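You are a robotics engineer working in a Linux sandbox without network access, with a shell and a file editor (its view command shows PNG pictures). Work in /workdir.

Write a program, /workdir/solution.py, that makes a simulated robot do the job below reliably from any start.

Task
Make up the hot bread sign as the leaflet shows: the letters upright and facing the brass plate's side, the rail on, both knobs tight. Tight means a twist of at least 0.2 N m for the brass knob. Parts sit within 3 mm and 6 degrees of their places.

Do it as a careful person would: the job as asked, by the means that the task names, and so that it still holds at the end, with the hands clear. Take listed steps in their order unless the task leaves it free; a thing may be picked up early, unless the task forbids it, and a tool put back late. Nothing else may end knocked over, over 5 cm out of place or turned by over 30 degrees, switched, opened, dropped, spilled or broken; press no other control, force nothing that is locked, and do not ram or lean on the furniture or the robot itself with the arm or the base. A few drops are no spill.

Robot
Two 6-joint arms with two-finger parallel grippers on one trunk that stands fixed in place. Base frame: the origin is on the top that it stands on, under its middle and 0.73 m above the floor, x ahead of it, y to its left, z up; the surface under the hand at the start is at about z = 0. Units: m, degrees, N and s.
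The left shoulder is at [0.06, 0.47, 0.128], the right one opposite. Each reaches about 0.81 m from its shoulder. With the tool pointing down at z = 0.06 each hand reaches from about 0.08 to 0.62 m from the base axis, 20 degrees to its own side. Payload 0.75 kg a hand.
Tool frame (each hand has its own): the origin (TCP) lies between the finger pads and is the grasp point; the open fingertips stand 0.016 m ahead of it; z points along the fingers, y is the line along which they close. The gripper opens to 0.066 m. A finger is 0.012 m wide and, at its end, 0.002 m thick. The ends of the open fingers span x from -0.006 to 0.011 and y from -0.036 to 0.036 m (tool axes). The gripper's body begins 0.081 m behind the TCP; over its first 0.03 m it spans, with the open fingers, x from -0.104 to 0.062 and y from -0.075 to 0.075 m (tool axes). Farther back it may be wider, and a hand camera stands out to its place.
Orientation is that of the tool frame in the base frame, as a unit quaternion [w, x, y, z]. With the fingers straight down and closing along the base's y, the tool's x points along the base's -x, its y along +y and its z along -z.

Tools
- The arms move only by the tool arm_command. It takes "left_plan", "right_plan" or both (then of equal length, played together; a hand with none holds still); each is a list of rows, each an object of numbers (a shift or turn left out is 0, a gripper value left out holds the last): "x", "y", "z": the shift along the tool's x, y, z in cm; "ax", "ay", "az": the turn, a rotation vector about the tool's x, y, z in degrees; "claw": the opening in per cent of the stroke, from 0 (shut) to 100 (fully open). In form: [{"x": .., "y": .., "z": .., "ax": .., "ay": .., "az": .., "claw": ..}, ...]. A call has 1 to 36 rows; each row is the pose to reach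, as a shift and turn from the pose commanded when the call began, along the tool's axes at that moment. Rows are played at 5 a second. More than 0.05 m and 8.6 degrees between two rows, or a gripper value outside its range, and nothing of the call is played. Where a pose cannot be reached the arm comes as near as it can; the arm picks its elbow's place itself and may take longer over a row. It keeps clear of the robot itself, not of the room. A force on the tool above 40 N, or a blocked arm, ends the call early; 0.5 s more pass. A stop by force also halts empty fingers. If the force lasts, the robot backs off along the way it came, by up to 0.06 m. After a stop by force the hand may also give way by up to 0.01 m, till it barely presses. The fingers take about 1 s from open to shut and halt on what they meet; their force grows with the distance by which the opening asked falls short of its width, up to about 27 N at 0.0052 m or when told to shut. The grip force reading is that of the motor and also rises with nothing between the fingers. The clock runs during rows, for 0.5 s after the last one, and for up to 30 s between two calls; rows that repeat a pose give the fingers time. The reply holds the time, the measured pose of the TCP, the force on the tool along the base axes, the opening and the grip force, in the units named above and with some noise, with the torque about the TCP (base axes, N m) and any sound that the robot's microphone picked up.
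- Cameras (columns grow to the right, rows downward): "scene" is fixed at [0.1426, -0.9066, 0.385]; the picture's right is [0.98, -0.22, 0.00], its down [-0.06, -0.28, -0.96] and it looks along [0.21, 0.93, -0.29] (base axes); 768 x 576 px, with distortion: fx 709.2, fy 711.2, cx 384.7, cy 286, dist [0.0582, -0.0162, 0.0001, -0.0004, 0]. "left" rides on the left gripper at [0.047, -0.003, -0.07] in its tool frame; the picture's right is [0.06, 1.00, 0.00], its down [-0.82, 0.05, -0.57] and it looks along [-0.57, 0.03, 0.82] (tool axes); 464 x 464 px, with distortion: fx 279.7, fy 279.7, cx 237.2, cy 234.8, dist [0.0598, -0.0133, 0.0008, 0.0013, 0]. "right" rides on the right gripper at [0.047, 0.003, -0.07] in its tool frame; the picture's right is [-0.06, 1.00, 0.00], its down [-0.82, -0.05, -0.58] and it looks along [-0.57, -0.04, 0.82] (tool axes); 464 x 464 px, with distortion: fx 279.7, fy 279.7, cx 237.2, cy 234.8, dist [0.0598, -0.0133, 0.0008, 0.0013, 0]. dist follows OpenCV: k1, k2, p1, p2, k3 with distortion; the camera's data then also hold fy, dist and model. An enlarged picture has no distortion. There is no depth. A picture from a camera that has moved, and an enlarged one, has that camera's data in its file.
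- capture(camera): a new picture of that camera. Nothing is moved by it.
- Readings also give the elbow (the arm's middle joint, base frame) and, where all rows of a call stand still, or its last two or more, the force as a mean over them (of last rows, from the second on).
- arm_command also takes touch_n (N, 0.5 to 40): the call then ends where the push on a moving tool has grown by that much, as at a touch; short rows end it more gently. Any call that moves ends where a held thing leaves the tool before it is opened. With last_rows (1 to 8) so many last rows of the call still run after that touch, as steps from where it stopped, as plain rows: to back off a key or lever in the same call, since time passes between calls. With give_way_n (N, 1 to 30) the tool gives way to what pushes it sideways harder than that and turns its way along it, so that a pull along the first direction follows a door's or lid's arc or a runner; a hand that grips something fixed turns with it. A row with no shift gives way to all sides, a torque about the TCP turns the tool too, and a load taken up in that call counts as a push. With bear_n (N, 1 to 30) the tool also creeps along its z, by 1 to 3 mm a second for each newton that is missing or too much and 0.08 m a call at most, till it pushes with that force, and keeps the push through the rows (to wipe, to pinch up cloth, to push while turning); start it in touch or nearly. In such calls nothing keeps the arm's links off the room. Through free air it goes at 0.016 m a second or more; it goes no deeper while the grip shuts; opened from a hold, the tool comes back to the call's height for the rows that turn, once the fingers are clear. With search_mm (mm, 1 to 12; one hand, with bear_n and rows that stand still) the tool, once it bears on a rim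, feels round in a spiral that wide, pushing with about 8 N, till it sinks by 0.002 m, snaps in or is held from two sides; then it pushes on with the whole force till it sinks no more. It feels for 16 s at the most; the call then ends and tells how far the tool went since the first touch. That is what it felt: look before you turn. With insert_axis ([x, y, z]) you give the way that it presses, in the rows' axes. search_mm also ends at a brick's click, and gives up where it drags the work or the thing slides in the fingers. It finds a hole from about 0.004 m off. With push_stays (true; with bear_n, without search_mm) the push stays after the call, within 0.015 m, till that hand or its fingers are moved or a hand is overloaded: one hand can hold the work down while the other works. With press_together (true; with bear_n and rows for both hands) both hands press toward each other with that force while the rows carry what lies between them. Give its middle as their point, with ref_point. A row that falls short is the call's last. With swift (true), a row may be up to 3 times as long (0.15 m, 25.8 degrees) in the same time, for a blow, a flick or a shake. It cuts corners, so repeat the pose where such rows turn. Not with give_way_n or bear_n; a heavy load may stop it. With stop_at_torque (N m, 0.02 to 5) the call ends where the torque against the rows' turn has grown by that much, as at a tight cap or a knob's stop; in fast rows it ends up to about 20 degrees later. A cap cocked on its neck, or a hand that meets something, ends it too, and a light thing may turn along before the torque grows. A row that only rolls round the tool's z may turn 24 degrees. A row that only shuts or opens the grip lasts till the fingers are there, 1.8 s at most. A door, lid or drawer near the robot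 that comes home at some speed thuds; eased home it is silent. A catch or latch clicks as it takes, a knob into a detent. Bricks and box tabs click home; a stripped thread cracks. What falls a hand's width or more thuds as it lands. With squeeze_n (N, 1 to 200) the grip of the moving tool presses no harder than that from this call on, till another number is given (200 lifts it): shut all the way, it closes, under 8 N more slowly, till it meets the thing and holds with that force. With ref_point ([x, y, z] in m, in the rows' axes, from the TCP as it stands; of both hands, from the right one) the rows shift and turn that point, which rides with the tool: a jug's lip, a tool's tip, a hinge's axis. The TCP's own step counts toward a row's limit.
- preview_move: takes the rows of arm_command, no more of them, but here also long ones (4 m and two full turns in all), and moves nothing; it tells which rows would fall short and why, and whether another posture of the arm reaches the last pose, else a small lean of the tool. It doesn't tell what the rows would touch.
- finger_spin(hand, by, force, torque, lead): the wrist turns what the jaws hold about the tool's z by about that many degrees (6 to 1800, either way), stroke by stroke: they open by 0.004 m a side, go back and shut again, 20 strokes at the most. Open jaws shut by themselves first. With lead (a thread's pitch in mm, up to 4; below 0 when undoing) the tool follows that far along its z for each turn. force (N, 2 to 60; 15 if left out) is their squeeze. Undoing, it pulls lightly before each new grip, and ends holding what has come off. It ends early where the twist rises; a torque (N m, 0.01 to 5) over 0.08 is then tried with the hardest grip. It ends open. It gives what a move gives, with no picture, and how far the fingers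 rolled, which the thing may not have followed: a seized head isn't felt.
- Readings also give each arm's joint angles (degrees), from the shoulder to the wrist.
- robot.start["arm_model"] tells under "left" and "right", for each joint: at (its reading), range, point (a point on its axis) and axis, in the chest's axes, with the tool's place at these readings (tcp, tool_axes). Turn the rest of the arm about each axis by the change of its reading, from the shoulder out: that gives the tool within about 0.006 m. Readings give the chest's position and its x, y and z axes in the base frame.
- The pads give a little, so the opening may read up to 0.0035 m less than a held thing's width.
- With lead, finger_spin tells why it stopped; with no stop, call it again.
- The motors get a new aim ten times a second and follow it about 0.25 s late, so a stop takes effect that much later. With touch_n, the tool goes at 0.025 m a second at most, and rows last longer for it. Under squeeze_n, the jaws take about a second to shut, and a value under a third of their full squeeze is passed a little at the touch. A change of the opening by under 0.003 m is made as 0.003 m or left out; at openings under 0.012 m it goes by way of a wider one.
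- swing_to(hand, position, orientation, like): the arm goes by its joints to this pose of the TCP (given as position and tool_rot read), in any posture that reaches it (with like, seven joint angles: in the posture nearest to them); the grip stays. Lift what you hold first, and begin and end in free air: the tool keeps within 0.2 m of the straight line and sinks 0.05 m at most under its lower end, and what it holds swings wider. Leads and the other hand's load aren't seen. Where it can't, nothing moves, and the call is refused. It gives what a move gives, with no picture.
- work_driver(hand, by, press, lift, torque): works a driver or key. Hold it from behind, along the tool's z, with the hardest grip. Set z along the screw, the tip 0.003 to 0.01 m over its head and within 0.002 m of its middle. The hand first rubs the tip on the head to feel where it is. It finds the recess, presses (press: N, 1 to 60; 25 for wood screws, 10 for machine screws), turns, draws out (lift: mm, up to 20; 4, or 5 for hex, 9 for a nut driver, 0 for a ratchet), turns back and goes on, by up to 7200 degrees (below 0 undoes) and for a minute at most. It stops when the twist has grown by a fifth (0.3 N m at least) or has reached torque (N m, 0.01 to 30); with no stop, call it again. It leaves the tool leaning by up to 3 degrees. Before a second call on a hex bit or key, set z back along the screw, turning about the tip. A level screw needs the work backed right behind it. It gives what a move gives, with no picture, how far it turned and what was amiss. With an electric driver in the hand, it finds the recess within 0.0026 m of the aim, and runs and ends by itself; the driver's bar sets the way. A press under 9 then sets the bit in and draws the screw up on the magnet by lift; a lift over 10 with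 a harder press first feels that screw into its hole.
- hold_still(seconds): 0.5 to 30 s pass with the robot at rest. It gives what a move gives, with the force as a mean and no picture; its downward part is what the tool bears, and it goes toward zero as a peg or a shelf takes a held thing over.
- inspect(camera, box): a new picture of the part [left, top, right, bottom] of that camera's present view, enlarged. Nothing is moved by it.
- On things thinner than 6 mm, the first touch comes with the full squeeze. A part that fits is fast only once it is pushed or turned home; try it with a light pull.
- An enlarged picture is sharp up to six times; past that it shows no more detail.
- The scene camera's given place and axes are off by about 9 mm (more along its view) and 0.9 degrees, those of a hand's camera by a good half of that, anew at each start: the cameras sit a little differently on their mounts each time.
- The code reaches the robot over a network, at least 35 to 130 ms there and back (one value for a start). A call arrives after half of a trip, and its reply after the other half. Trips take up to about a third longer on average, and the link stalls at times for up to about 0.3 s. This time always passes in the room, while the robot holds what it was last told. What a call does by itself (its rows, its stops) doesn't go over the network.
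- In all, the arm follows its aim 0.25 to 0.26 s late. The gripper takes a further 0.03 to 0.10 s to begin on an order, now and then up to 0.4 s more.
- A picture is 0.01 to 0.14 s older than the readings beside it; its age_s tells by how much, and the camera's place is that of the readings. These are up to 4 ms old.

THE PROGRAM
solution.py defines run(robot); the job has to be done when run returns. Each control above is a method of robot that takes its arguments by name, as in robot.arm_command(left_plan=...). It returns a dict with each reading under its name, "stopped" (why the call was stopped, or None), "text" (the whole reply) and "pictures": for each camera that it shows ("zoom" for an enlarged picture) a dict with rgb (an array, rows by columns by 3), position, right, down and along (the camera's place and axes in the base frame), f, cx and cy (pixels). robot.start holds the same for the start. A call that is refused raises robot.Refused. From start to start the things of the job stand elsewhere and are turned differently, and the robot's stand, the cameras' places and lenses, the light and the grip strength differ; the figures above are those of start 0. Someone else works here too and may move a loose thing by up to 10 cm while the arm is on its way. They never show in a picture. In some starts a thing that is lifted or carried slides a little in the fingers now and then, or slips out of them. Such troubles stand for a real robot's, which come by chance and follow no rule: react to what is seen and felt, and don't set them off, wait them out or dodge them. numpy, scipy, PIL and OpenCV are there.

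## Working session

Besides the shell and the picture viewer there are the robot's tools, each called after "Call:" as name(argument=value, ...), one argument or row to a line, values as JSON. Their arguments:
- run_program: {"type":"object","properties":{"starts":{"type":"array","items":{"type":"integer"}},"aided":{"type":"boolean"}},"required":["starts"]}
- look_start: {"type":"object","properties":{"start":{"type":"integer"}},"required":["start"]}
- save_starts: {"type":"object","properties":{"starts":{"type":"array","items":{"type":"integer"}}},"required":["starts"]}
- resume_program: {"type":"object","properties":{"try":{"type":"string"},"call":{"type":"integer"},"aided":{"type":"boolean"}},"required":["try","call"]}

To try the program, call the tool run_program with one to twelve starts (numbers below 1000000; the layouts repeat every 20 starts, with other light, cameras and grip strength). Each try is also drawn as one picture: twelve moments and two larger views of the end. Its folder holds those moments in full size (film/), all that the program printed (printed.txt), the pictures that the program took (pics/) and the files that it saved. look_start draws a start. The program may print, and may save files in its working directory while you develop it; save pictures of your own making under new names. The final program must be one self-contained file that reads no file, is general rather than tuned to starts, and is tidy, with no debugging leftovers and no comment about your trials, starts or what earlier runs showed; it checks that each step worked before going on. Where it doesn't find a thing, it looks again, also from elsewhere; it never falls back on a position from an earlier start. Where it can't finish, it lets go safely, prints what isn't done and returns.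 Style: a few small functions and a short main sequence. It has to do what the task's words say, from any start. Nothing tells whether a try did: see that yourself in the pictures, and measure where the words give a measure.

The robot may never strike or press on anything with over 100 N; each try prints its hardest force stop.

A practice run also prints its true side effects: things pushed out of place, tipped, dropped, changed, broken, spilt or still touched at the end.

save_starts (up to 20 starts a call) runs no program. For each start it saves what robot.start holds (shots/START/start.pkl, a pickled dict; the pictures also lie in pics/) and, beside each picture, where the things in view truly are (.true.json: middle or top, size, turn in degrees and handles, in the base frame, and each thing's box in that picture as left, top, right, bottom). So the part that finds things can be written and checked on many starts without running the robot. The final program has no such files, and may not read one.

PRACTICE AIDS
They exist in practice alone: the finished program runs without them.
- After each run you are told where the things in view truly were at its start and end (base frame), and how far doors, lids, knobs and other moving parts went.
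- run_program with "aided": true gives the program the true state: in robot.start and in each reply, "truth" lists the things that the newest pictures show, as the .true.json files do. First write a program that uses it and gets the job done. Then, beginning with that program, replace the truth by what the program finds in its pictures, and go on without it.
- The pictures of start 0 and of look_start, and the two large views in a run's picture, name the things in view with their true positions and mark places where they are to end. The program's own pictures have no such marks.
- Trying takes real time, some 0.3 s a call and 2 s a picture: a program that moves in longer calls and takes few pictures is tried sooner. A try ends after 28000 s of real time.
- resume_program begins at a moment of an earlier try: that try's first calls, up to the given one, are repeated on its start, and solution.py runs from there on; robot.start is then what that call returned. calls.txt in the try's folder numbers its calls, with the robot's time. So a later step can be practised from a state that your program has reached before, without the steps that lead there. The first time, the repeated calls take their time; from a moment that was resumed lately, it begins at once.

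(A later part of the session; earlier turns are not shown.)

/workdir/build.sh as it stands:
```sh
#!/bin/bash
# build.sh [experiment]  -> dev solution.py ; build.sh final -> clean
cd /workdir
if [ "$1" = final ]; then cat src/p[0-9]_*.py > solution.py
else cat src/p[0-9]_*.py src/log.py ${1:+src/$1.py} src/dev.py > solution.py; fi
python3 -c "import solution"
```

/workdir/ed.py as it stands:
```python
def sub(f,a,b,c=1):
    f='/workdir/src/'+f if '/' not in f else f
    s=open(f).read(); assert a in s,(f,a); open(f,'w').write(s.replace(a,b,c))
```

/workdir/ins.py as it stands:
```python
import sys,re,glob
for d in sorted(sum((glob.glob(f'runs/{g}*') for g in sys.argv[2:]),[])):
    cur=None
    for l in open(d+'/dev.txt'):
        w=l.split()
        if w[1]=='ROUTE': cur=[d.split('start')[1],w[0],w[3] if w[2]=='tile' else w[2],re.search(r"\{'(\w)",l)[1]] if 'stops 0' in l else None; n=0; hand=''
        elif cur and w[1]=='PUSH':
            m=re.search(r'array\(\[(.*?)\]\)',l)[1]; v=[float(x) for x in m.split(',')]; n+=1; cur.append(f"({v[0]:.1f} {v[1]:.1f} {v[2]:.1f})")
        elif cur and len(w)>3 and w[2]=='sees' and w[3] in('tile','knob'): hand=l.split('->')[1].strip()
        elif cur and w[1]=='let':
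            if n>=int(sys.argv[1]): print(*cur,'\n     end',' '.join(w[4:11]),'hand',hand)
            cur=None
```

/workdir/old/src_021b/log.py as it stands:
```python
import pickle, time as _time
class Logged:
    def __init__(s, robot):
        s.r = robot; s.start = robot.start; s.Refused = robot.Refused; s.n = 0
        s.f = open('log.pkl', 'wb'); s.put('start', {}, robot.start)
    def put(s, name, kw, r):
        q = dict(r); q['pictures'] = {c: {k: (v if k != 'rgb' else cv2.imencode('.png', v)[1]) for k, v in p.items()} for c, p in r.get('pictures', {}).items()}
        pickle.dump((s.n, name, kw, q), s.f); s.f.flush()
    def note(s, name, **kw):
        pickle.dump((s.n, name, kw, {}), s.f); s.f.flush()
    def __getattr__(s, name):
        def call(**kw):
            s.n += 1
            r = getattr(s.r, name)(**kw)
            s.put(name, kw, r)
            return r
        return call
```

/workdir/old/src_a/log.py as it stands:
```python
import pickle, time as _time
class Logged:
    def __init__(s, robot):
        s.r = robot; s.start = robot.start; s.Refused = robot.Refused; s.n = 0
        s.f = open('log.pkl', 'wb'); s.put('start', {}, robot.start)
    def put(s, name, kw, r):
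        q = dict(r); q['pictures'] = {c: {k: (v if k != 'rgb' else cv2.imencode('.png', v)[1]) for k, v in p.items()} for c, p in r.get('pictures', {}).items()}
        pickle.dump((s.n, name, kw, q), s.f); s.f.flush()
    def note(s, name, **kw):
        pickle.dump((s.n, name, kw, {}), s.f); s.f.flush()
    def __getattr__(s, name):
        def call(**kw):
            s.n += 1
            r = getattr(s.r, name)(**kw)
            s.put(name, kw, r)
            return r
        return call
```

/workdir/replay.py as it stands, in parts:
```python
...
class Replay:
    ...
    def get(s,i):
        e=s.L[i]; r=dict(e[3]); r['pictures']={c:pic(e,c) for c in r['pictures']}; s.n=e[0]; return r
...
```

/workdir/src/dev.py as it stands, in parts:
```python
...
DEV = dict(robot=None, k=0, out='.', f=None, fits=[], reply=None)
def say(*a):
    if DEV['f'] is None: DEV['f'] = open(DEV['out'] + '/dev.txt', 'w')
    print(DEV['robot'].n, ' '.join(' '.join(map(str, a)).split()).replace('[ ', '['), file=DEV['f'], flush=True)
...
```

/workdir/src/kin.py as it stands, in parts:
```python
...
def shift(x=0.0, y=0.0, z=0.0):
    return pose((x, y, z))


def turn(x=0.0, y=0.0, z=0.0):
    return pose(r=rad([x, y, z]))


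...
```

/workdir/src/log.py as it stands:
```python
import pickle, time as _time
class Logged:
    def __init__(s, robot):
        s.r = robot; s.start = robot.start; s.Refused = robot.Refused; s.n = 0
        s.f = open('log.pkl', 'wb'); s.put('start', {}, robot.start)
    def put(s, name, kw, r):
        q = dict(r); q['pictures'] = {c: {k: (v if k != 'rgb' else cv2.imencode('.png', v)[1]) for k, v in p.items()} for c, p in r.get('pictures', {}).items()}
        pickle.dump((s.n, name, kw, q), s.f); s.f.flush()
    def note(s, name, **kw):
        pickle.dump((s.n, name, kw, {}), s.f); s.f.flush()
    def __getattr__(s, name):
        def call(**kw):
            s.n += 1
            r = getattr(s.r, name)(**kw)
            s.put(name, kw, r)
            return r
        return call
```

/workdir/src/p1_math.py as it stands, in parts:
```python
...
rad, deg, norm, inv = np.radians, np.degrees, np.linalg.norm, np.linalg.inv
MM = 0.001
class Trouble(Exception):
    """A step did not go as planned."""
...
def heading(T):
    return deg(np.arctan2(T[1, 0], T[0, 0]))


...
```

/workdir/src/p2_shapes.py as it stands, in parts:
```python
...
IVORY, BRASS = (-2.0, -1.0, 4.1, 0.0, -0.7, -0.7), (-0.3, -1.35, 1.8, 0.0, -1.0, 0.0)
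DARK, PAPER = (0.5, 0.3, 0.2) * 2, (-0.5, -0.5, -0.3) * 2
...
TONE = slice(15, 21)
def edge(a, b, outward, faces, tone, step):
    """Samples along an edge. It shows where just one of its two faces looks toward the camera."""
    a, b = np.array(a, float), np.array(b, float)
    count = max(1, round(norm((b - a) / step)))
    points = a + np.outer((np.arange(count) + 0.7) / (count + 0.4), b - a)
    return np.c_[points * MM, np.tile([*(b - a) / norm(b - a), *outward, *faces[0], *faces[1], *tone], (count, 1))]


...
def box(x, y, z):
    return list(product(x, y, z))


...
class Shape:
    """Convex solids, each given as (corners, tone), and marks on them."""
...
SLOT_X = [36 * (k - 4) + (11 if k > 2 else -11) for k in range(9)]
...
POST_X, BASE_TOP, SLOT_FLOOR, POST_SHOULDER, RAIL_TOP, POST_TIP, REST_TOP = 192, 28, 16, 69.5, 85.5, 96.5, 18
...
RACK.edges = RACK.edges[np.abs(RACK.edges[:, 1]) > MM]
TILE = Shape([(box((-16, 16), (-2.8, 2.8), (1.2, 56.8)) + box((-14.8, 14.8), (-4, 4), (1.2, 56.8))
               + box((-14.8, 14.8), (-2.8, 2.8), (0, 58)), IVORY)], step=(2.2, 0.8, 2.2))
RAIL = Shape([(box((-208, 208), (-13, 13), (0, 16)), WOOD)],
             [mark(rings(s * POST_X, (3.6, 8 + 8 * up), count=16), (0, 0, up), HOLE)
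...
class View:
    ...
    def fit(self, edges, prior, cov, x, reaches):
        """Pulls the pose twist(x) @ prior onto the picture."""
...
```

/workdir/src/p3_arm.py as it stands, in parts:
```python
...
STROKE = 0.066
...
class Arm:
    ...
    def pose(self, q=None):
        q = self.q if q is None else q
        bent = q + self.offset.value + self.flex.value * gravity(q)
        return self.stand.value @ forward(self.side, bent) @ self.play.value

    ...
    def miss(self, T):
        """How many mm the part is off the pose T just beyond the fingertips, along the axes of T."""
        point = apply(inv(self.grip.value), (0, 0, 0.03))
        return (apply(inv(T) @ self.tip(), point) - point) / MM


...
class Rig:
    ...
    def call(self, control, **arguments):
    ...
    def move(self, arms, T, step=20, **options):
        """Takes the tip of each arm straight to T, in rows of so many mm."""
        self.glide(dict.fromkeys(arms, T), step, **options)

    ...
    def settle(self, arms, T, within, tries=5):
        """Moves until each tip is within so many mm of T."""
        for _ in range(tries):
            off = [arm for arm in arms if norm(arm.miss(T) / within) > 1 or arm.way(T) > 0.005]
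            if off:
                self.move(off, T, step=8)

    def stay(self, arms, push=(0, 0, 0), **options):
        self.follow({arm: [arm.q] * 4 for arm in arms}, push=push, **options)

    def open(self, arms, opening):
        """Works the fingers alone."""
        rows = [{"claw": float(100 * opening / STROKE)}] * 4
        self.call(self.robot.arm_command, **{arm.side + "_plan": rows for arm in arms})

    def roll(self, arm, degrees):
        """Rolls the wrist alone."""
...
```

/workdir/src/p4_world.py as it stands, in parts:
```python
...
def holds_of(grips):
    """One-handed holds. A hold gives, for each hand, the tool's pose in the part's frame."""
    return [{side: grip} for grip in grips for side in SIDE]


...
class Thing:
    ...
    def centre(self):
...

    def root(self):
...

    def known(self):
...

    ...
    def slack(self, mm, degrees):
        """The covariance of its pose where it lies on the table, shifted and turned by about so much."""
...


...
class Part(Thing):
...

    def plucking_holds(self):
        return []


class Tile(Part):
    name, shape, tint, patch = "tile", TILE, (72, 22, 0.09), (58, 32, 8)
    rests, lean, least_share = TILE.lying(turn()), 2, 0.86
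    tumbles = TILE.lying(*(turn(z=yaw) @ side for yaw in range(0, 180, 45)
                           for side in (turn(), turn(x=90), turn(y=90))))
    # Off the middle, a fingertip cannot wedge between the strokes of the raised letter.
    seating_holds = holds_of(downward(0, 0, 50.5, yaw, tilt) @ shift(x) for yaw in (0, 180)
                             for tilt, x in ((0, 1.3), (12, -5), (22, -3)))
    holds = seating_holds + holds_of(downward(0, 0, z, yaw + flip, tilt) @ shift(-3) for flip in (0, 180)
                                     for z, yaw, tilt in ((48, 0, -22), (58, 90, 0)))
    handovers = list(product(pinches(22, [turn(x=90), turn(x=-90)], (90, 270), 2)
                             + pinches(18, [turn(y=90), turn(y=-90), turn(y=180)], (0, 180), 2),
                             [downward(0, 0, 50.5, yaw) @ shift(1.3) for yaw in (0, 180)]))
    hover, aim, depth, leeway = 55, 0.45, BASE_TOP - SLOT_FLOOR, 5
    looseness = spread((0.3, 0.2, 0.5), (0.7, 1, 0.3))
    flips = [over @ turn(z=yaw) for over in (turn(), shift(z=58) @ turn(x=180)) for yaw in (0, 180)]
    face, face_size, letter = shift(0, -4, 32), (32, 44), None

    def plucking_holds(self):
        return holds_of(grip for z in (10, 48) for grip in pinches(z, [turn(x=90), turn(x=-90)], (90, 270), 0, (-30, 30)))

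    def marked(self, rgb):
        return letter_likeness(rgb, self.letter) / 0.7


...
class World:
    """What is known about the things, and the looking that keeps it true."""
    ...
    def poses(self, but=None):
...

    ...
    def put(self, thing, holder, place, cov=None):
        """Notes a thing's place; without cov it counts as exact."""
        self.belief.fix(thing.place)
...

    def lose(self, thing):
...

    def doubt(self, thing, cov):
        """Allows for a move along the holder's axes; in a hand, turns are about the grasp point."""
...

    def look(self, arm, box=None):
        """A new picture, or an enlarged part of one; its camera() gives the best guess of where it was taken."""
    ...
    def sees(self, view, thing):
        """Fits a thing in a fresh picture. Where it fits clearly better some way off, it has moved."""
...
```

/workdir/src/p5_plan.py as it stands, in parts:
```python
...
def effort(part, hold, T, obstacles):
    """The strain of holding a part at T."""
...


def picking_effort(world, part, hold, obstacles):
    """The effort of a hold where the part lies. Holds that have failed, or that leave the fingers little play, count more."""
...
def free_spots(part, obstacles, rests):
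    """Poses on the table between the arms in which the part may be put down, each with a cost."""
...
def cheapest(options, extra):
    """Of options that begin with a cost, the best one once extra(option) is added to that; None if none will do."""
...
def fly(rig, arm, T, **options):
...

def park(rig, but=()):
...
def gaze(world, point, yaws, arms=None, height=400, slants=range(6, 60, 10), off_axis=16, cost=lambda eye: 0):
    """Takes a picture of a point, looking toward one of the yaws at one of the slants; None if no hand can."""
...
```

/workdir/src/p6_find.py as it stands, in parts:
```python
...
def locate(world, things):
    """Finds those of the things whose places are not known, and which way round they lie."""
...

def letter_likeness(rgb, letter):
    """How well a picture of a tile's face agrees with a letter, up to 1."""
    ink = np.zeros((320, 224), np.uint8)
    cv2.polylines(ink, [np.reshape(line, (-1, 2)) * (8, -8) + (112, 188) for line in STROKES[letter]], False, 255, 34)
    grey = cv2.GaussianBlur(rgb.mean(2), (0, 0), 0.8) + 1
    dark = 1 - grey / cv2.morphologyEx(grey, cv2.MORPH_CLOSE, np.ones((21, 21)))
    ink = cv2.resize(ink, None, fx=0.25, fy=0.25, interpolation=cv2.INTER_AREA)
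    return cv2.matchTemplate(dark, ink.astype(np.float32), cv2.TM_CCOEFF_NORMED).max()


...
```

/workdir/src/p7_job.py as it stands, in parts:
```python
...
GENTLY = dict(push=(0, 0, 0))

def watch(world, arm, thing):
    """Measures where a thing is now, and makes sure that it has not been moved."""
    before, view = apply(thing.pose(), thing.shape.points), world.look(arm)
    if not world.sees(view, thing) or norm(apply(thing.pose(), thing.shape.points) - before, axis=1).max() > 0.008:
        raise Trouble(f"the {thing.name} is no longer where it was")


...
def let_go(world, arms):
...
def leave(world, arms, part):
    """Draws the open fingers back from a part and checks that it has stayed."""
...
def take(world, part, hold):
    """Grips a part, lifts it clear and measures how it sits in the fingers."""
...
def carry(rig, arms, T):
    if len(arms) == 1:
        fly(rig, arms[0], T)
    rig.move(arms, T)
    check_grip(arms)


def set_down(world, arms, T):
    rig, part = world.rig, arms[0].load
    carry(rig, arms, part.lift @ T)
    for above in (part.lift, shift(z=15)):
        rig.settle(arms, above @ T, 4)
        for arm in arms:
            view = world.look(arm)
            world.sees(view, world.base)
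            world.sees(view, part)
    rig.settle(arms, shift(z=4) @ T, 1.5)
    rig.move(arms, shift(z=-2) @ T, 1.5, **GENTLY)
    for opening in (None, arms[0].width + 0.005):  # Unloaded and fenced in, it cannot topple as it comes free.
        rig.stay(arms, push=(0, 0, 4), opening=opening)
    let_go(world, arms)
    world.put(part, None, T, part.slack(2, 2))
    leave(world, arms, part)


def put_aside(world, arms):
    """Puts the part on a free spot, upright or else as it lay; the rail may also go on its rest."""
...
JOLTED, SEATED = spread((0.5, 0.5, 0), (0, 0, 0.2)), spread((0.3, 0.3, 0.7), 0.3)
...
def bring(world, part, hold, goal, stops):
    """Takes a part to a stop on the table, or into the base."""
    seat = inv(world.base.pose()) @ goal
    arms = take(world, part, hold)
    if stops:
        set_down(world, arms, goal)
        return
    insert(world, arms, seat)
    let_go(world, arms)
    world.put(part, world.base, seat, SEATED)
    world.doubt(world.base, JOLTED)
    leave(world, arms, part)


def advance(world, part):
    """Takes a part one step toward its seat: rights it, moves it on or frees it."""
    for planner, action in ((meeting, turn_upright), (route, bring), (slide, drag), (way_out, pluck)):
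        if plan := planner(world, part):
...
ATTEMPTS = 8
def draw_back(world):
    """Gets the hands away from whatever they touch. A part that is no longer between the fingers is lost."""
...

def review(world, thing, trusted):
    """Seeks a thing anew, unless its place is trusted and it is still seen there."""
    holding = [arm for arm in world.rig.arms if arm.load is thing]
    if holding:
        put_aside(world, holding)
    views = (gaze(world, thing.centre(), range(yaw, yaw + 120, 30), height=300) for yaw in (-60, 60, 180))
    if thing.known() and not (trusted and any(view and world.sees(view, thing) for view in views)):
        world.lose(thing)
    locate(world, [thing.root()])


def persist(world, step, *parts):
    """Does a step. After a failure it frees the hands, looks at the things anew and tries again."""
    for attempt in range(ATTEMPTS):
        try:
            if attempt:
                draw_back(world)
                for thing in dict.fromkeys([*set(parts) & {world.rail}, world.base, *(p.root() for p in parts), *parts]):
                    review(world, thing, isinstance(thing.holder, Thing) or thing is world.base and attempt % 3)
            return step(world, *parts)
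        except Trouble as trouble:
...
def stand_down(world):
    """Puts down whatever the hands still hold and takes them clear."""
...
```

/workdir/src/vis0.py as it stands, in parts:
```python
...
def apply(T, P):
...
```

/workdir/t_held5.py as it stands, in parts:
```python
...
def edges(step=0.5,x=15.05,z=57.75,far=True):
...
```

View /workdir/pics/m.png

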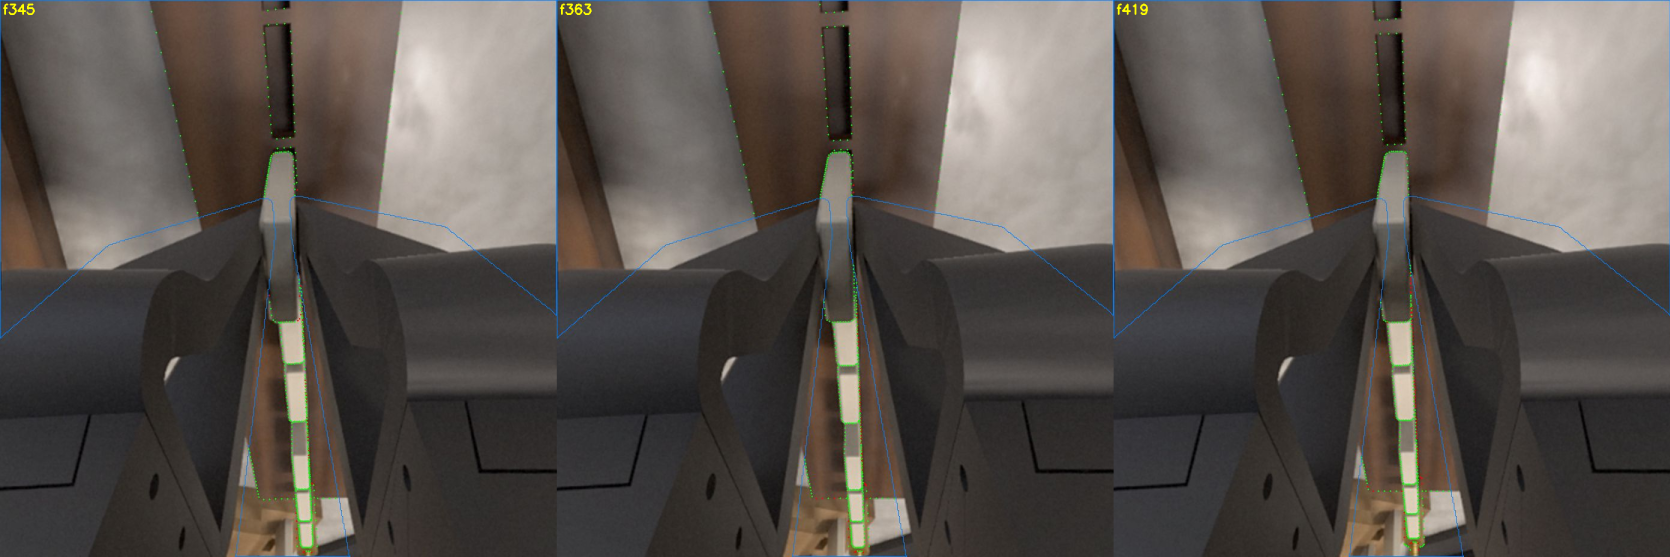

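```bash
cd /workdir && for n in 2 3 4 5 6 8; do echo $n $(python3 ins.py $n 030 033 | grep -v "^ " | grep -vc "knob\|rail"); done; python3 ins.py 4 030 033 | cut -c1-220; awk '$1>=528 && $1<=560' runs/033_start177/dev.txt | grep -v REPLY | cut -c1-150
```

```text
2 212
3 54
4 22
5 9
6 5
8 4
102 130 Ã r (0.2 0.4 4.6) (2.3 -1.2 5.0) (0.2 0.1 -0.4) (0.9 0.2 2.2) 
     end [-119.4 0.2 16.2] [-0.1 -0. 0.1] [(0.0079, hand [0.5 0.7 50.4] [-179.7 -1.4 179.3]
102 177 O r (0.2 -0.2 4.8) (2.5 -1.3 5.2) (-0.1 -0.1 0.3) (0.4 -0.0 2.0) 
     end [-84. -0. 16.] [-0. -0. 0.] [(0.0083, hand [-0.3 1.2 49.9] [-179.2 -0.6 179.9]
105 321 E r (-1.4 1.1 5.6) (-0.2 0.4 4.9) (1.1 0.1 1.9) (1.1 0.3 2.8) 
     end [46.8 0.4 16.8] [0.2 -0.1 -0.2] [(0.0077, hand [-0. -0.3 51.4] [179.7 1.3 0.8]
105 818 knob l (2.2 0.2 4.2) (2.4 -0.1 5.0) (0.6 -0.7 0.9) (0.7 -0.8 2.8) 
     end [-192.4 -0.3 91.8] [-0. -0.1 30.1] [(0.0245, hand [6.5 -0. 16.5] [-179.4 -15.3 180. ]
114 192 Ã l (2.5 -0.0 3.4) (2.2 0.0 4.3) (2.5 -0.4 4.1) (0.6 -0.8 3.6) (2.1 0.2 3.4) (1.0 -1.1 3.3) (2.0 0.5 3.8) (0.5 0.7 8.6) (2.2 -1.1 3.6) (1.4 0.6 2.4) (1.0 -0.3 4.4) (-0.3 0.1 3.6) (-0.7 0.4 2.7) 
     end [-23.6 -122.1 0.8] [-0.1 -0.2 -29.8] [(0.0081, hand [10.6 0.8 49.9] [-179. -17.1 177.9]
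114 421 O r (-0.7 0.2 4.2) (-1.1 0.4 4.7) (-1.8 1.2 5.7) (-1.5 -0.3 -1.2) (-1.9 -0.2 2.4) 
     end [-83.6 -0.1 16.3] [-0. 0.3 0.2] [(0.0083, hand [22.7 -0.1 45.6] [179.2 23.6 -0. ]
115 216 O r (-2.1 0.6 8.2) (-1.7 0.2 8.4) (-2.7 0.3 7.9) (0.3 -0.1 -1.5) (-0.6 -0.3 4.8) 
     end [-82.3 -0.3 18.7] [0.1 0.2 -0. ] hand [25. -1.1 46.2] [-179. 24.8 0.9]
125 192 Ã l (-0.4 -0.7 4.5) (-0.1 0.2 4.9) (0.7 -0.1 4.5) (0.5 1.3 6.1) (-0.9 0.4 -0.9) (-0.5 0.6 2.8) 
     end [-119.6 -0.6 16.8] [0. 0.3 0. ] hand [-0.9 0.1 49.5] [179.3 -0.1 179.1]
152 411 N l (1.3 0.8 5.9) (0.3 0.1 5.2) (1.4 0.3 5.3) (2.7 2.1 6.5) (0.5 1.3 6.2) (-0.5 -0.7 5.5) (-0.2 0.8 -1.4) (0.5 1.2 3.4) 
     end [82.2 0. 17.3] [0.1 -0.2 0. ] hand [23.5 0.8 44.1] [-179.4 -23.5 179.7]
160 487 E r (-0.1 1.1 3.5) (-0.5 0.5 4.1) (1.1 0.3 4.2) (-0.9 -0.3 -0.4) (-1.0 -0.4 2.4) 
     end [155.4 -0.5 16.4] [-0.1 0.2 0. ] hand [-1.2 1.2 48.4] [177.8 -1. 0.1]
161 386 T l (0.2 0.8 4.3) (0.3 0.4 4.5) (0.3 -0.4 1.0) (0.7 0.1 2.1) 
     end [118.4 0. 16.1] [0. -0.3 0.1] [(0.008, hand [22.5 0.6 45.9] [179.9 -22.4 -179.6]
167 187 Ã l (0.2 0.6 5.7) (-0.5 -0.1 4.3) (-0.4 -0.1 -0.6) (0.7 0.1 2.2) 
     end [-119.7 0.2 16.3] [0.1 -0.1 0.1] [(0.008, hand [-1.1 0.2 49.3] [179.5 -0.7 178.8]
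167 256 O l (0.2 0.1 5.3) (-0.6 0.1 4.6) (0.1 0.3 -0.0) (1.0 0.6 2.8) 
     end [-83.3 0.6 16.8] [-0. -0.2 0.1] [(0.008, hand [-0.2 0.8 50.8] [-179.7 -1.8 179.3]
152 473 Ã l (0.9 1.5 5.8) (1.6 2.2 6.4) (0.8 -0.8 -1.4) (0.8 0.1 3.0) 
     end [-119.5 0. 17. ] [-0.1 -0.1 -0.1] hand [-0.4 -0.3 48.7] [178.9 -0.4 179.5]
168 407 E l (-0.1 0.4 5.5) (1.3 0.6 6.2) (1.7 0.3 5.6) (0.8 0.3 7.2) (1.1 1.2 7.2) (1.8 0.5 6.8) (1.7 1.6 5.5) (1.9 0.2 7.2) (2.1 0.2 4.8) (3.0 1.2 7.4) (3.3 1.1 7.0) (2.9 0.8 7.0) (0.1 2.2 6.1) 
     end [122.2 -85.1 5.3] [1.1 -0.1 -60.8] [(0.0129, hand [21.8 1. 46.7] [-177.6 -14.7 176.3]
169 178 O r (-0.9 0.0 5.2) (-1.4 -0.0 5.5) (-2.4 0.6 6.4) (-0.8 -0.3 0.2) (-1.2 -0.4 3.6) 
     end [-83. -0.3 17.5] [-0. 0.5 0.1] [(0.0083, hand [20.1 0.3 45.7] [178.5 15.3 -0.7]
169 230 Q l (0.9 0.2 4.7) (0.5 -0.4 5.1) (0.5 0.0 -0.7) (1.1 0.0 3.1) 
     end [-25.2 -0. 17.1] [-0. -0.1 0.1] [(0.0083, hand [16.3 0.9 48.4] [-179.7 -11.9 179.4]
171 197 Ã l (0.1 0.1 4.2) (0.1 1.1 3.9) (0.0 -0.5 -0.6) (1.1 -0.0 2.2) 
     end [-119.2 -0. 16.2] [-0. -0.4 -0.1] [(0.008, hand [-0.5 0.3 48.3] [179.5 -0.6 179.2]
171 433 T l (0.5 -0.5 4.9) (-0.0 0.4 4.3) (0.6 -0.3 0.5) (0.9 0.0 2.4) 
     end [118.7 -0. 16.3] [0. -0.4 0.2] [(0.008, hand [16. 0.5 48.5] [179.7 -12. -179.6]
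176 140 Ã r (1.1 -0.3 5.0) (0.4 0.3 4.3) (0.8 -0.2 -0.4) (0.8 -0.2 2.3) 
     end [-119.5 -0.2 16.3] [0.1 -0.2 -0.2] [(0.0081, hand [-1.5 0.3 49.4] [179.6 -0.2 179.3]
177 325 E r (-0.6 -0.0 4.4) (-0.6 -0.1 4.5) (-0.1 0.7 5.0) (-0.8 -0.4 3.4) (-0.1 0.4 3.2) (-0.7 -0.8 3.7) (0.2 0.1 3.8) (-0.3 -0.1 4.1) (-1.1 1.1 4.9) (-0.2 -0.3 3.8) (-0.5 1.1 4.9) (0.3 -0.3 4.5) (-0.4 -0.1 2.0) 
     end [50.9 -89.8 1.2] [-0.1 0.3 -7.3] [(0.0128, hand [-1.1 0.2 50.8] [179. 0.3 0.3]
178 188 Ã l (0.5 -0.5 4.8) (-0.3 -0.1 4.8) (0.6 -0.5 0.4) (0.5 -0.2 3.0) 
     end [-119.9 -0.3 17. ] [-0. -0. -0.2] hand [-1.9 -0.2 49.3] [179.1 0.1 179.2]
179 334 N l (0.7 0.2 5.0) (1.5 0.5 5.2) (1.8 0.7 1.2) (2.0 0.8 3.3) 
     end [83.9 0.8 17.2] [0.1 -0.6 0.1] [(0.0081, hand [21. 1.7 45.1] [-178. -21.1 179.1]
528 r sees tile 0.75/71 0.76/76 d[0.2 -0.3 0.2] [-0.8 -0.5 -1. ] -> [15.6 0.3 49.1] [179.5 12.5 1. ]
533 r sees base 0.86/316 d[0.2 0.1 0.1] [0. -0.1 0.1] -> [202.5 32.4 -0.1] [0. 0. -83.]
534 r sees base 0.86/291 d[0. 0. 0.] [-0. -0. 0.] -> [202.5 32.4 -0.1] [0. 0. -83.]
534 r sees tile 0.93/77 d[0.2 0.4 0.4] [0.2 0.3 0.2] -> [15.7 -0.1 48.7] [179.6 12.2 0.8]
535 settle 1 [array([-0.42, -0.39, -1.27])]
536 r sees base 0.84/372 0.84/372 d[0.3 -0.5 0.1] [-0. 0. -0.] -> [202.3 32.2 -0.1] [-0. 0. -83.]
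536 r sees tile 0.96/78 d[0.1 -0. 0.3] [-0.1 0.5 0. ] -> [15.7 -0.1 48.4] [179.5 11.7 0.7]
540 settle 4 [array([0.17, -0.03, -0.24])]
541 PUSH [(array([-0.23, -0.55, -0.24]), [0.1, 2.7, 6.7])]
542 PUSH [(array([-0.31, 0.17, 1.83]), [1.4, 0.8, 10.2])]
542 let go at [46.6 0.2 15.8] [0.1 0.1 -0.1] [(0.008, [1.4, 0.8, 10.2])]
545 r sees tile 1.00/77 d[0.1 0.8 0.2] [0. 0. 0.] -> [47. 0.1 16.1] [-0. 0. -0.]
547 ROUTE tile N from [258.9 354.7 26. ] [-0. -0. -104.4] stops 0 to [212.8 -50.2 15.9] [-0. 0. -83.] {'left': '[4.9 0. 51.5] [180. 12. 180.]'} 0.0
553 l sees letter rack 0.88/332 d[-0.7 0.2 0.1] [-0.1 0. 0.1] -> [230. 362.2 0. ] [-0. 0. -104.4]
555 l sees letter rack 0.91/268 d[0.1 0.1 0.3] [-0.1 0. -0.1] -> [230. 362.2 0. ] [-0. 0. -104.4]
556 settle 1 [array([0.02, 0.8 , 0.18])]
560 l sees tile 0.83/71 0.80/71 d[-0.3 0.2 0.1] [-0.4 0.1 0.2] -> [16. 0.2 49.3] [179.7 -12.1 179.8]
```

```bash
cd /workdir && cat ed.py && python3 - <<'E'
from ed import sub
sub('p2_shapes.py','''TILE = Shape([(box((-16, 16), (-2.8, 2.8), (1.2, 56.8)) + box((-14.8, 14.8), (-4, 4), (1.2, 56.8))
               + box((-14.8, 14.8), (-2.8, 2.8), (0, 58)), IVORY)], step=(2.2, 0.8, 2.2))
''','''TILE_CORNERS = (box((-16, 16), (-2.8, 2.8), (1.2, 56.8)) + box((-14.8, 14.8), (-4, 4), (1.2, 56.8))
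                + box((-14.8, 14.8), (-2.8, 2.8), (0, 58)))
TILE = Shape([(TILE_CORNERS, IVORY)], step=(2.2, 0.8, 2.2))
# Between the fingers a tile's top lies in shade, and the line where that begins shows how the tile is tipped.
HELD_TILE = Shape([(TILE_CORNERS, IVORY)],
                  [edge((15.05 * s, -2.6, 57.75), (15.05 * s, 2.6, 57.75), (-s, 0, 1), ((s, 0, 0), (0, 0, 0)), PAPER, 0.5)
                   for s in (-1, 1)], step=(2.2, 0.8, 2.2))
HELD_TILE.edges[HELD_TILE.edges[:, 2] > 57.9 * MM, TONE] = DARK[:3] + PAPER[:3]
''')
sub('p4_world.py','''    name, shape, tint, patch = "tile", TILE, (72, 22, 0.09), (58, 32, 8)
''','''    name, tint, patch = "tile", (72, 22, 0.09), (58, 32, 8)
''')
sub('p4_world.py','''    def plucking_holds(self):
        return holds_of(grip for z in (10, 48)''','''    @property
    def shape(self):
        return HELD_TILE if isinstance(self.holder, Arm) else TILE

    def plucking_holds(self):
        return holds_of(grip for z in (10, 48)''')
sub('p4_world.py','55, 0.45, BASE_TOP - SLOT_FLOOR, 5','55, 0.45, BASE_TOP - SLOT_FLOOR, 4')
sub('p3_arm.py','''    def open(self, arms, opening):
        """Works the fingers alone."""
        rows = [{"claw": float(100 * opening / STROKE)}] * 4
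        self.call(self.robot.arm_command, **{arm.side + "_plan": rows for arm in arms})

''','')
sub('p3_arm.py','''                self.move(off, T, step=8)
''','''                self.move(off, T, step=8)
            if any(norm(arm.miss(T)) > 10 for arm in off):
                raise Trouble("something is in the way")
''')
sub('p7_job.py','''    if len(arms) == 1:
        fly(rig, arms[0], T)
''','''    if len(arms) == 1:
        park(rig, but=arms)
        fly(rig, arms[0], T)
''')
sub('p7_job.py','''    for opening in (None, arms[0].width + 0.005):  # Unloaded and fenced in, it cannot topple as it comes free.
        rig.stay(arms, push=(0, 0, 4), opening=opening)
    let_go(world, arms)
    world.put(part, None, T, part.slack(2, 2))
    leave(world, arms, part)
''','''    release(world, arms, T)
    leave(world, arms, part)
''')
sub('p7_job.py','''def set_down(world, arms, T):''','''def release(world, arms, T):
    """Lets go of a part on the table. A tile that keels over against a finger is stood up again."""
    part = arms[0].load
    let_go(world, arms)
    for _ in range(3):
        world.put(part, None, T, part.slack(2, 2))
        if not isinstance(part, Tile) or stays_put(world, arms[0], part):
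            return
        for opening in (0, arms[0].width):
            world.rig.stay(arms, opening=opening)


def set_down(world, arms, T):''')
sub('p7_job.py','''def watch(world, arm, thing):
    """Measures where a thing is now, and makes sure that it has not been moved."""
    before, view = apply(thing.pose(), thing.shape.points), world.look(arm)
    if not world.sees(view, thing) or norm(apply(thing.pose(), thing.shape.points) - before, axis=1).max() > 0.008:
        raise Trouble(f"the {thing.name} is no longer where it was")
''','''def stays_put(world, arm, thing):
    """Measures where a thing is now, and tells whether that is where it was."""
    before, view = apply(thing.pose(), thing.shape.points), world.look(arm)
    return world.sees(view, thing) and norm(apply(thing.pose(), thing.shape.points) - before, axis=1).max() < 0.008


def watch(world, arm, thing):
    if not stays_put(world, arm, thing):
        raise Trouble(f"the {thing.name} is no longer where it was")
''')
sub('p7_job.py','''    world.doubt(world.base, JOLTED)
    leave(world, arms, part)


def advance''','''    world.doubt(world.base, JOLTED)
    leave(world, arms, part)
    if isinstance(part, Tile):  # Its own hand sees it edge on, where it looks the same upright and on its side.
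        review(world, part, trusted=True)


def advance''')
sub('p7_job.py','''def review(world, thing, trusted):
    """Seeks a thing anew, unless its place is trusted and it is still seen there."""
    holding = [arm for arm in world.rig.arms if arm.load is thing]
    if holding:
        put_aside(world, holding)
    views = (gaze(world, thing.centre(), range(yaw, yaw + 120, 30), height=300) for yaw in (-60, 60, 180))
    if thing.known() and not (trusted and any(view and world.sees(view, thing) for view in views)):
        world.lose(thing)
    locate(world, [thing.root()])


def persist(world, step, *parts):
    """Does a step. After a failure it frees the hands, looks at the things anew and tries again."""
    for attempt in range(ATTEMPTS):
        try:
            if attempt:
                draw_back(world)
                for thing in dict.fromkeys([*set(parts) & {world.rail}, world.base, *(p.root() for p in parts), *parts]):
                    review(world, thing, isinstance(thing.holder, Thing) or thing is world.base and attempt % 3)
''','''def recover(world, parts, trust_base):
    """Frees the hands and looks anew at the base and at the parts in hand."""
    draw_back(world)
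    for thing in dict.fromkeys([*set(parts) & {world.rail}, world.base, *(part.root() for part in parts), *parts]):
        if holding := [arm for arm in world.rig.arms if arm.load is thing]:
            put_aside(world, holding)
        else:
            review(world, thing, trusted=trust_base if thing is world.base else isinstance(thing.holder, Thing))


def persist(world, step, *parts):
    """Does a step, and tries it again after a setback."""
    for attempt in range(ATTEMPTS):
        try:
            if attempt:
                recover(world, parts, trust_base=attempt % 3 > 0)
''')
sub('p6_find.py','''def letter_likeness(rgb, letter):''','''def seen_from(world, thing, side):
    """Whether a thing shows where it is thought to be, looked at across its length."""
    yaws = [heading(thing.pose()) + side + d for d in (-30, 0, 30)]
    view = gaze(world, thing.centre(), yaws, height=290, slants=(28, 36), off_axis=25)
    return view and world.sees(view, thing.root()) and world.fit(view, thing)[0].share > thing.least_share - 0.12


def review(world, thing, trusted):
    """Seeks a thing anew, unless its place is trusted and it is still seen there."""
    if thing.known() and not (trusted and any(seen_from(world, thing, side) for side in (90, 270, 45, 135))):
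        world.lose(thing)
    locate(world, [thing.root()])


def letter_likeness(rgb, letter):''')
E
./build.sh; cat mock.py | head -80
```

```text
def sub(f,a,b,c=1):
    f='/workdir/src/'+f if '/' not in f else f
    s=open(f).read(); assert a in s,(f,a); open(f,'w').write(s.replace(a,b,c))
"""kinematic stand-in: perfect arms, blank pictures; vision is replaced by the truth"""
import sys,glob,json,os,pickle,time
from replay import *
def layout(n):
    seen={}
    L=[]
    for f in glob.glob(f'shots/{n}/pics/*.true.json'):
        j=json.load(open(f)); L+=j if isinstance(j,list) else j.get('things',[])
    if not os.path.exists('/tmp/truth.pkl'):
        pickle.dump({d:[t for e in load(d) for t in e[3].get('truth',[])] for d in glob.glob('runs/016_*')},open('/tmp/truth.pkl','wb'))
    for d,ts in pickle.load(open('/tmp/truth.pkl','rb')).items():
        if int(d.split('start')[1])%20==n: L+=ts
    for t in L: seen[t['name'],round(t['centre'][0],2),round(t['centre'][1],2)]=t
    return lambda name: sorted([t for k,t in seen.items() if k[0]==name],key=lambda t:-t['centre'][1])
class Mock:
    replay=True; tight=lambda s:0
    class Refused(Exception): pass
    def __init__(s,m):
        s.m=m; s.T={k:m.downward(300,400*v,250,0) for k,v in m.SIDE.items()}; s.w=dict(left=.066,right=.066); s.n=0; s.t=0; s.start=s.reply(); s.hook=lambda side:None; s.shut=lambda side:0; s.rolled=0
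    def reply(s):
        r=dict(stopped=None,t=s.t)
        for k,T in s.T.items():
            x,y,z,w=s.m.Rotation.from_matrix(T[:3,:3]).as_quat()
            r.update({k+'_position':T[:3,3].tolist(),k+'_tool_rot':[w,x,y,z],k+'_width':s.w[k],k+'_force':[0,0,0],k+'_wrist_torque':[0,0,.35*s.tight()]})
        return r
    def preview_move(s,**k):
        m=s.m; [(a,rows)]=k.items(); a=a[:-5]; r=rows[-1]; T=s.T[a]@m.pose([r.get(c,0)/100 for c in 'xyz'],m.rad([r.get('a'+c,0) for c in 'xyz']))
        C=m.apply(T,[(0,.035,-.11),(0,-.035,-.11)]); bad=(m.norm((C-m.shoulder(a))[:,:2],axis=1)<.16-.33*(C[:,2]-.11))&(C[:,2]<.22)
        return dict(text="fall short"*int(bad.any()))
    def swing_to(s,**k): s.n+=1; return s.reply()
    def arm_command(s,**k):
        m=s.m; s.n+=1; T0=dict(s.T); n=max(len(k.get(a+'_plan',[])) for a in s.T); assert 0<n<=36; s.t+=.6+.2*n
        for i in range(n):
            for a in s.T:
                if a+'_plan' in k:
                    r=k[a+'_plan'][i]; json.dumps(r); s.rolled+=list(r)==['az'] and r['az']>0
                    s.T[a]=T0[a]@m.pose([r.get(c,0)/100 for c in 'xyz'],m.rad([r.get('a'+c,0) for c in 'xyz']))
                    if 'claw' in r: s.w[a]=r['claw']*.00066 or s.shut(a)
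                    s.hook(a)
        return s.reply()
    def capture(s,camera,name=None):
        s.n+=1; m=s.m; C=s.T[camera]@m.pose((.047,0,-.07),np.array([[0,1,0],[-.82,0,-.572],[-.572,0,.82]]).T)
        return dict(pictures={name or camera:dict(rgb=np.full((464,464,3),128,np.uint8),position=C[:3,3],right=C[:3,0],down=C[:3,1],along=C[:3,2],f=280,cx=232,cy=232)})
    def inspect(s,camera,box): json.dumps(box); return s.capture(camera,'zoom')
def truth(m,n):
    g=layout(n); P=lambda t,z=None:m.pose((*t['centre'][:2],t['foot_top_z'][0] if z is None else z))@m.turn(z=t['yaw'])
    t=g('sign rail')[0]
    T={'base':[P(g('sign base')[0])],'rail':[P(t,t['centre'][2])@m.turn(x=-t['tilt'])@m.shift(z=-8)],'rail rest':[P(t) for t in g('rail rest')],'leaflet':[P(t)@m.shift(y=-96) for t in g('leaflet')],
      'knob':[P(t) for t in g('brass knob')],'letter rack':[P(g(k)[0])@m.shift(0,30,-6) for k in('letter q tile','letter p tile')]}
    if os.path.exists('found.pkl'):
        for k,v in pickle.load(open('found.pkl','rb')).get(n,{}).items():
            if len(v)>len(T[k]): T[k]=v
    if n==14: T['rail']=[m.shift(11)@T['rail'][0]]
    return T
def simulate(n,change=None):
    m=module('solution.py'); R=Mock(m); T=truth(m,n); W=[]; out=f'/tmp/mock{n}'; shutil.rmtree(out,ignore_errors=True); os.makedirs(out); m.DEV.update(out=out)
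    if change: change(m,T)
    m.Arm.lead=lambda s,q:np.zeros(6); init=m.World.__init__
    def winit(s,r): init(s,r); W.append(s)
    m.World.__init__=winit; m.World.sees=lambda *a,**k:True
    def spot(w,view,th):
        if T[th.name]: w.put(th,None,T[th.name].pop(0),m.spread(1,1)); th.oriented=not th.flips
    m.spot=spot; _orient=m.orient
    def orient(w,th):
        P=th.pose(); type(th).marked=lambda s,rgb:2; _orient(w,th); w.put(th,None,P,m.spread(1,1))
    m.orient=orient; _cu=m.close_up
    def cu(w,th,*a):
        v=_cu(w,th,*a); m.say('closeup',th.name,v and m.fmt(v.arm.pose())); return v
    m.close_up=cu; it=iter('EQATNFUPROEÃ'*9)
    m.read_letter=lambda *a:next(it)
    worst={}
    def hook(side):
        if not W: return
        w=W[0]; arm=w.rig.arms[side=='right']; q=m.inverse(side,R.T[side])
        if (q<m.LIMITS[0]-.12).any() or (q>m.LIMITS[1]+.07).any(): worst['LIMIT']=(m.deg(q).round(),R.n)
        obs={t:P for t,P in w.poses().items() if not isinstance(t.holder,m.Arm)}
        o=m.Thing(); os_='left' if side=='right' else 'right'; o.name='other hand'; o.shape=m.hand_shape(round(R.w[os_],3)); obs[o]=R.T[os_]
        for t,P in obs.items():
            for nm,sh,Q in [('hand',m.hand_shape(round(R.w[side],3)),R.T[side])]+([('load',arm.load.shape,R.T[side]@arm.grip.value)] if arm.load else []):
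                c=m.clearance(sh,Q,{t:P})*1000
```

```bash
cd /workdir && export OMP_NUM_THREADS=1 OPENBLAS_NUM_THREADS=1; cat build.sh; cat > src/e19.py <<'E'


def run(robot):
    global let_go, insert
    world = World(robot); rig = world.rig
    rng = np.random.default_rng(int(robot.start['pictures']['left']['rgb'].sum() % 100000))
    persist(world, survey)
    def tilt(T):
        t = [t for t in DEV['reply'].get('truth', []) if 'tile' in t['name'] and norm(np.array(t['centre'][:2]) - T[:2, 3]) < 0.04]
        return [x['tilt'] for x in t]
    part = [t for t in world.tiles if t.letter == 'Q'][0]; part.seats = [shift(SLOT_X[3], 0, SLOT_FLOOR)]
    plain_let_go, plain_insert = let_go, insert
    try:
        obstacles = world.poses(but=part)
        hold = min(part.seating_holds, key=lambda h: picking_effort(world, part, h, obstacles))
        arms = take(world, part, hold); arm = arms[0]
        T = cheapest(free_spots(part, obstacles, part.rests), lambda s: effort(part, hold, s[1], obstacles) + min(effort(part, h, s[1], obstacles) for h in part.seating_holds if arm.side not in h))[1]
        for lean in (10, 0, -10):
            def let_go(world, arms):
                rig.move(arms, shift(z=.5) @ T @ turn(x=lean), 3, **GENTLY); plain_let_go(world, arms); rig.move(arms, T, 3, **GENTLY); say('LEANS', lean, tilt(T))
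            set_down(world, arms, T); say('STANDS', tilt(T))
            let_go = plain_let_go
            if lean > -10: take(world, part, hold)
    except Trouble as e: print('FAILED', e)
    let_go = plain_let_go
    persist(world, install, part)
    part = [t for t in world.tiles if t.letter == 'U'][0]; part.seats = [shift(SLOT_X[4], 0, SLOT_FLOOR)]
    def insert(world, arms, seat):
        global insert
        insert = plain_insert
        P = world.base.pose() @ seat @ shift(16, rng.uniform(-2, 2), 12.5) @ turn(y=rng.choice([12, 32])) @ shift(-16)
        carry(rig, arms, shift(z=60) @ P); rig.settle(arms, shift(z=8) @ P, 2); rig.move(arms, P, 2, **GENTLY)
    try: persist(world, install, part)
    except Trouble as e: print('FAILED', e)
    stand_down(world)
E
./build.sh; timeout 550 python3 mock.py 2 12 17 2>&1 | tail -20 | cut -c1-250; ./build.sh e19
```

```text
#!/bin/bash
# build.sh [experiment]  -> dev solution.py ; build.sh final -> clean
cd /workdir
if [ "$1" = final ]; then cat src/p[0-9]_*.py > solution.py
else cat src/p[0-9]_*.py src/log.py ${1:+src/$1.py} src/dev.py > solution.py; fi
python3 -c "import solution"
    find(world, things)
    ~~~~^^^^^^^^^^^^^^^
  File "/workdir/solution.py", line 1239, in find
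    spot(world, view, thing)
    ~~~~^^^^^^^^^^^^^^^^^^^^
  File "/workdir/mock.py", line 62, in spot
    if T[th.name]: w.put(th,None,T[th.name].pop(0),m.spread(1,1)); th.oriented=not th.flips
       ~^^^^^^^^^
KeyError: 'tile'
"""

The above exception was the direct cause of the following exception:

Traceback (most recent call last):
  File "/workdir/mock.py", line 89, in <module>
    for r in mp.Pool(2).imap(simulate,[int(a) for a in sys.argv[1:]] or range(20)): print(r)
             ~~~~~~~~~~~~~~~^^^^^^^^^^^^^^^^^^^^^^^^^^^^^^^^^^^^^^^^^^^^^^^^^^^^^^
KeyError: 'tile'
```

```bash
cd /workdir && export OMP_NUM_THREADS=1 OPENBLAS_NUM_THREADS=1; sed -i 's/m.World.sees=lambda \*a,\*\*k:True/m.World.sees=lambda *a,**k:True; m.World.fit=lambda *a,**k:(m.NO_FIT._replace(share=1),None)/' mock.py; cat >> src/dev.py <<'E'
_seen_from = seen_from
def seen_from(world, thing, side):
    r = _seen_from(world, thing, side); say('SIDE', thing.name, side, r, DEV['fits'][-1:]); return r
E
./build.sh; timeout 550 python3 mock.py 2 12 17 5 2>&1 | tail -20 | cut -c1-350; ./build.sh e19
```

```text
2 calls 1210 t 1575 cpu 138 {'load-other hand': (-7, 808), 'load-tile': (-6, 818), 'hand-knob': (-2, 958), 'hand-rail': (-5, 1043)}
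12 calls 716 t 801 cpu 57 {'load-other hand': (-8, 440), 'load-tile': (-6, 450), 'hand-knob': (-2, 496), 'hand-rail': (-5, 581)}
17 calls 1262 t 1665 cpu 136 {'load-other hand': (-7, 892), 'load-tile': (-6, 902), 'hand-knob': (-2, 1008), 'hand-rail': (-5, 1093), 'hand-leaflet': (8, 1117)}
5 calls 817 t 905 cpu 67 {'load-other hand': (-6, 541), 'load-tile': (-6, 551), 'hand-knob': (-2, 597), 'hand-rail': (-5, 800)}
```

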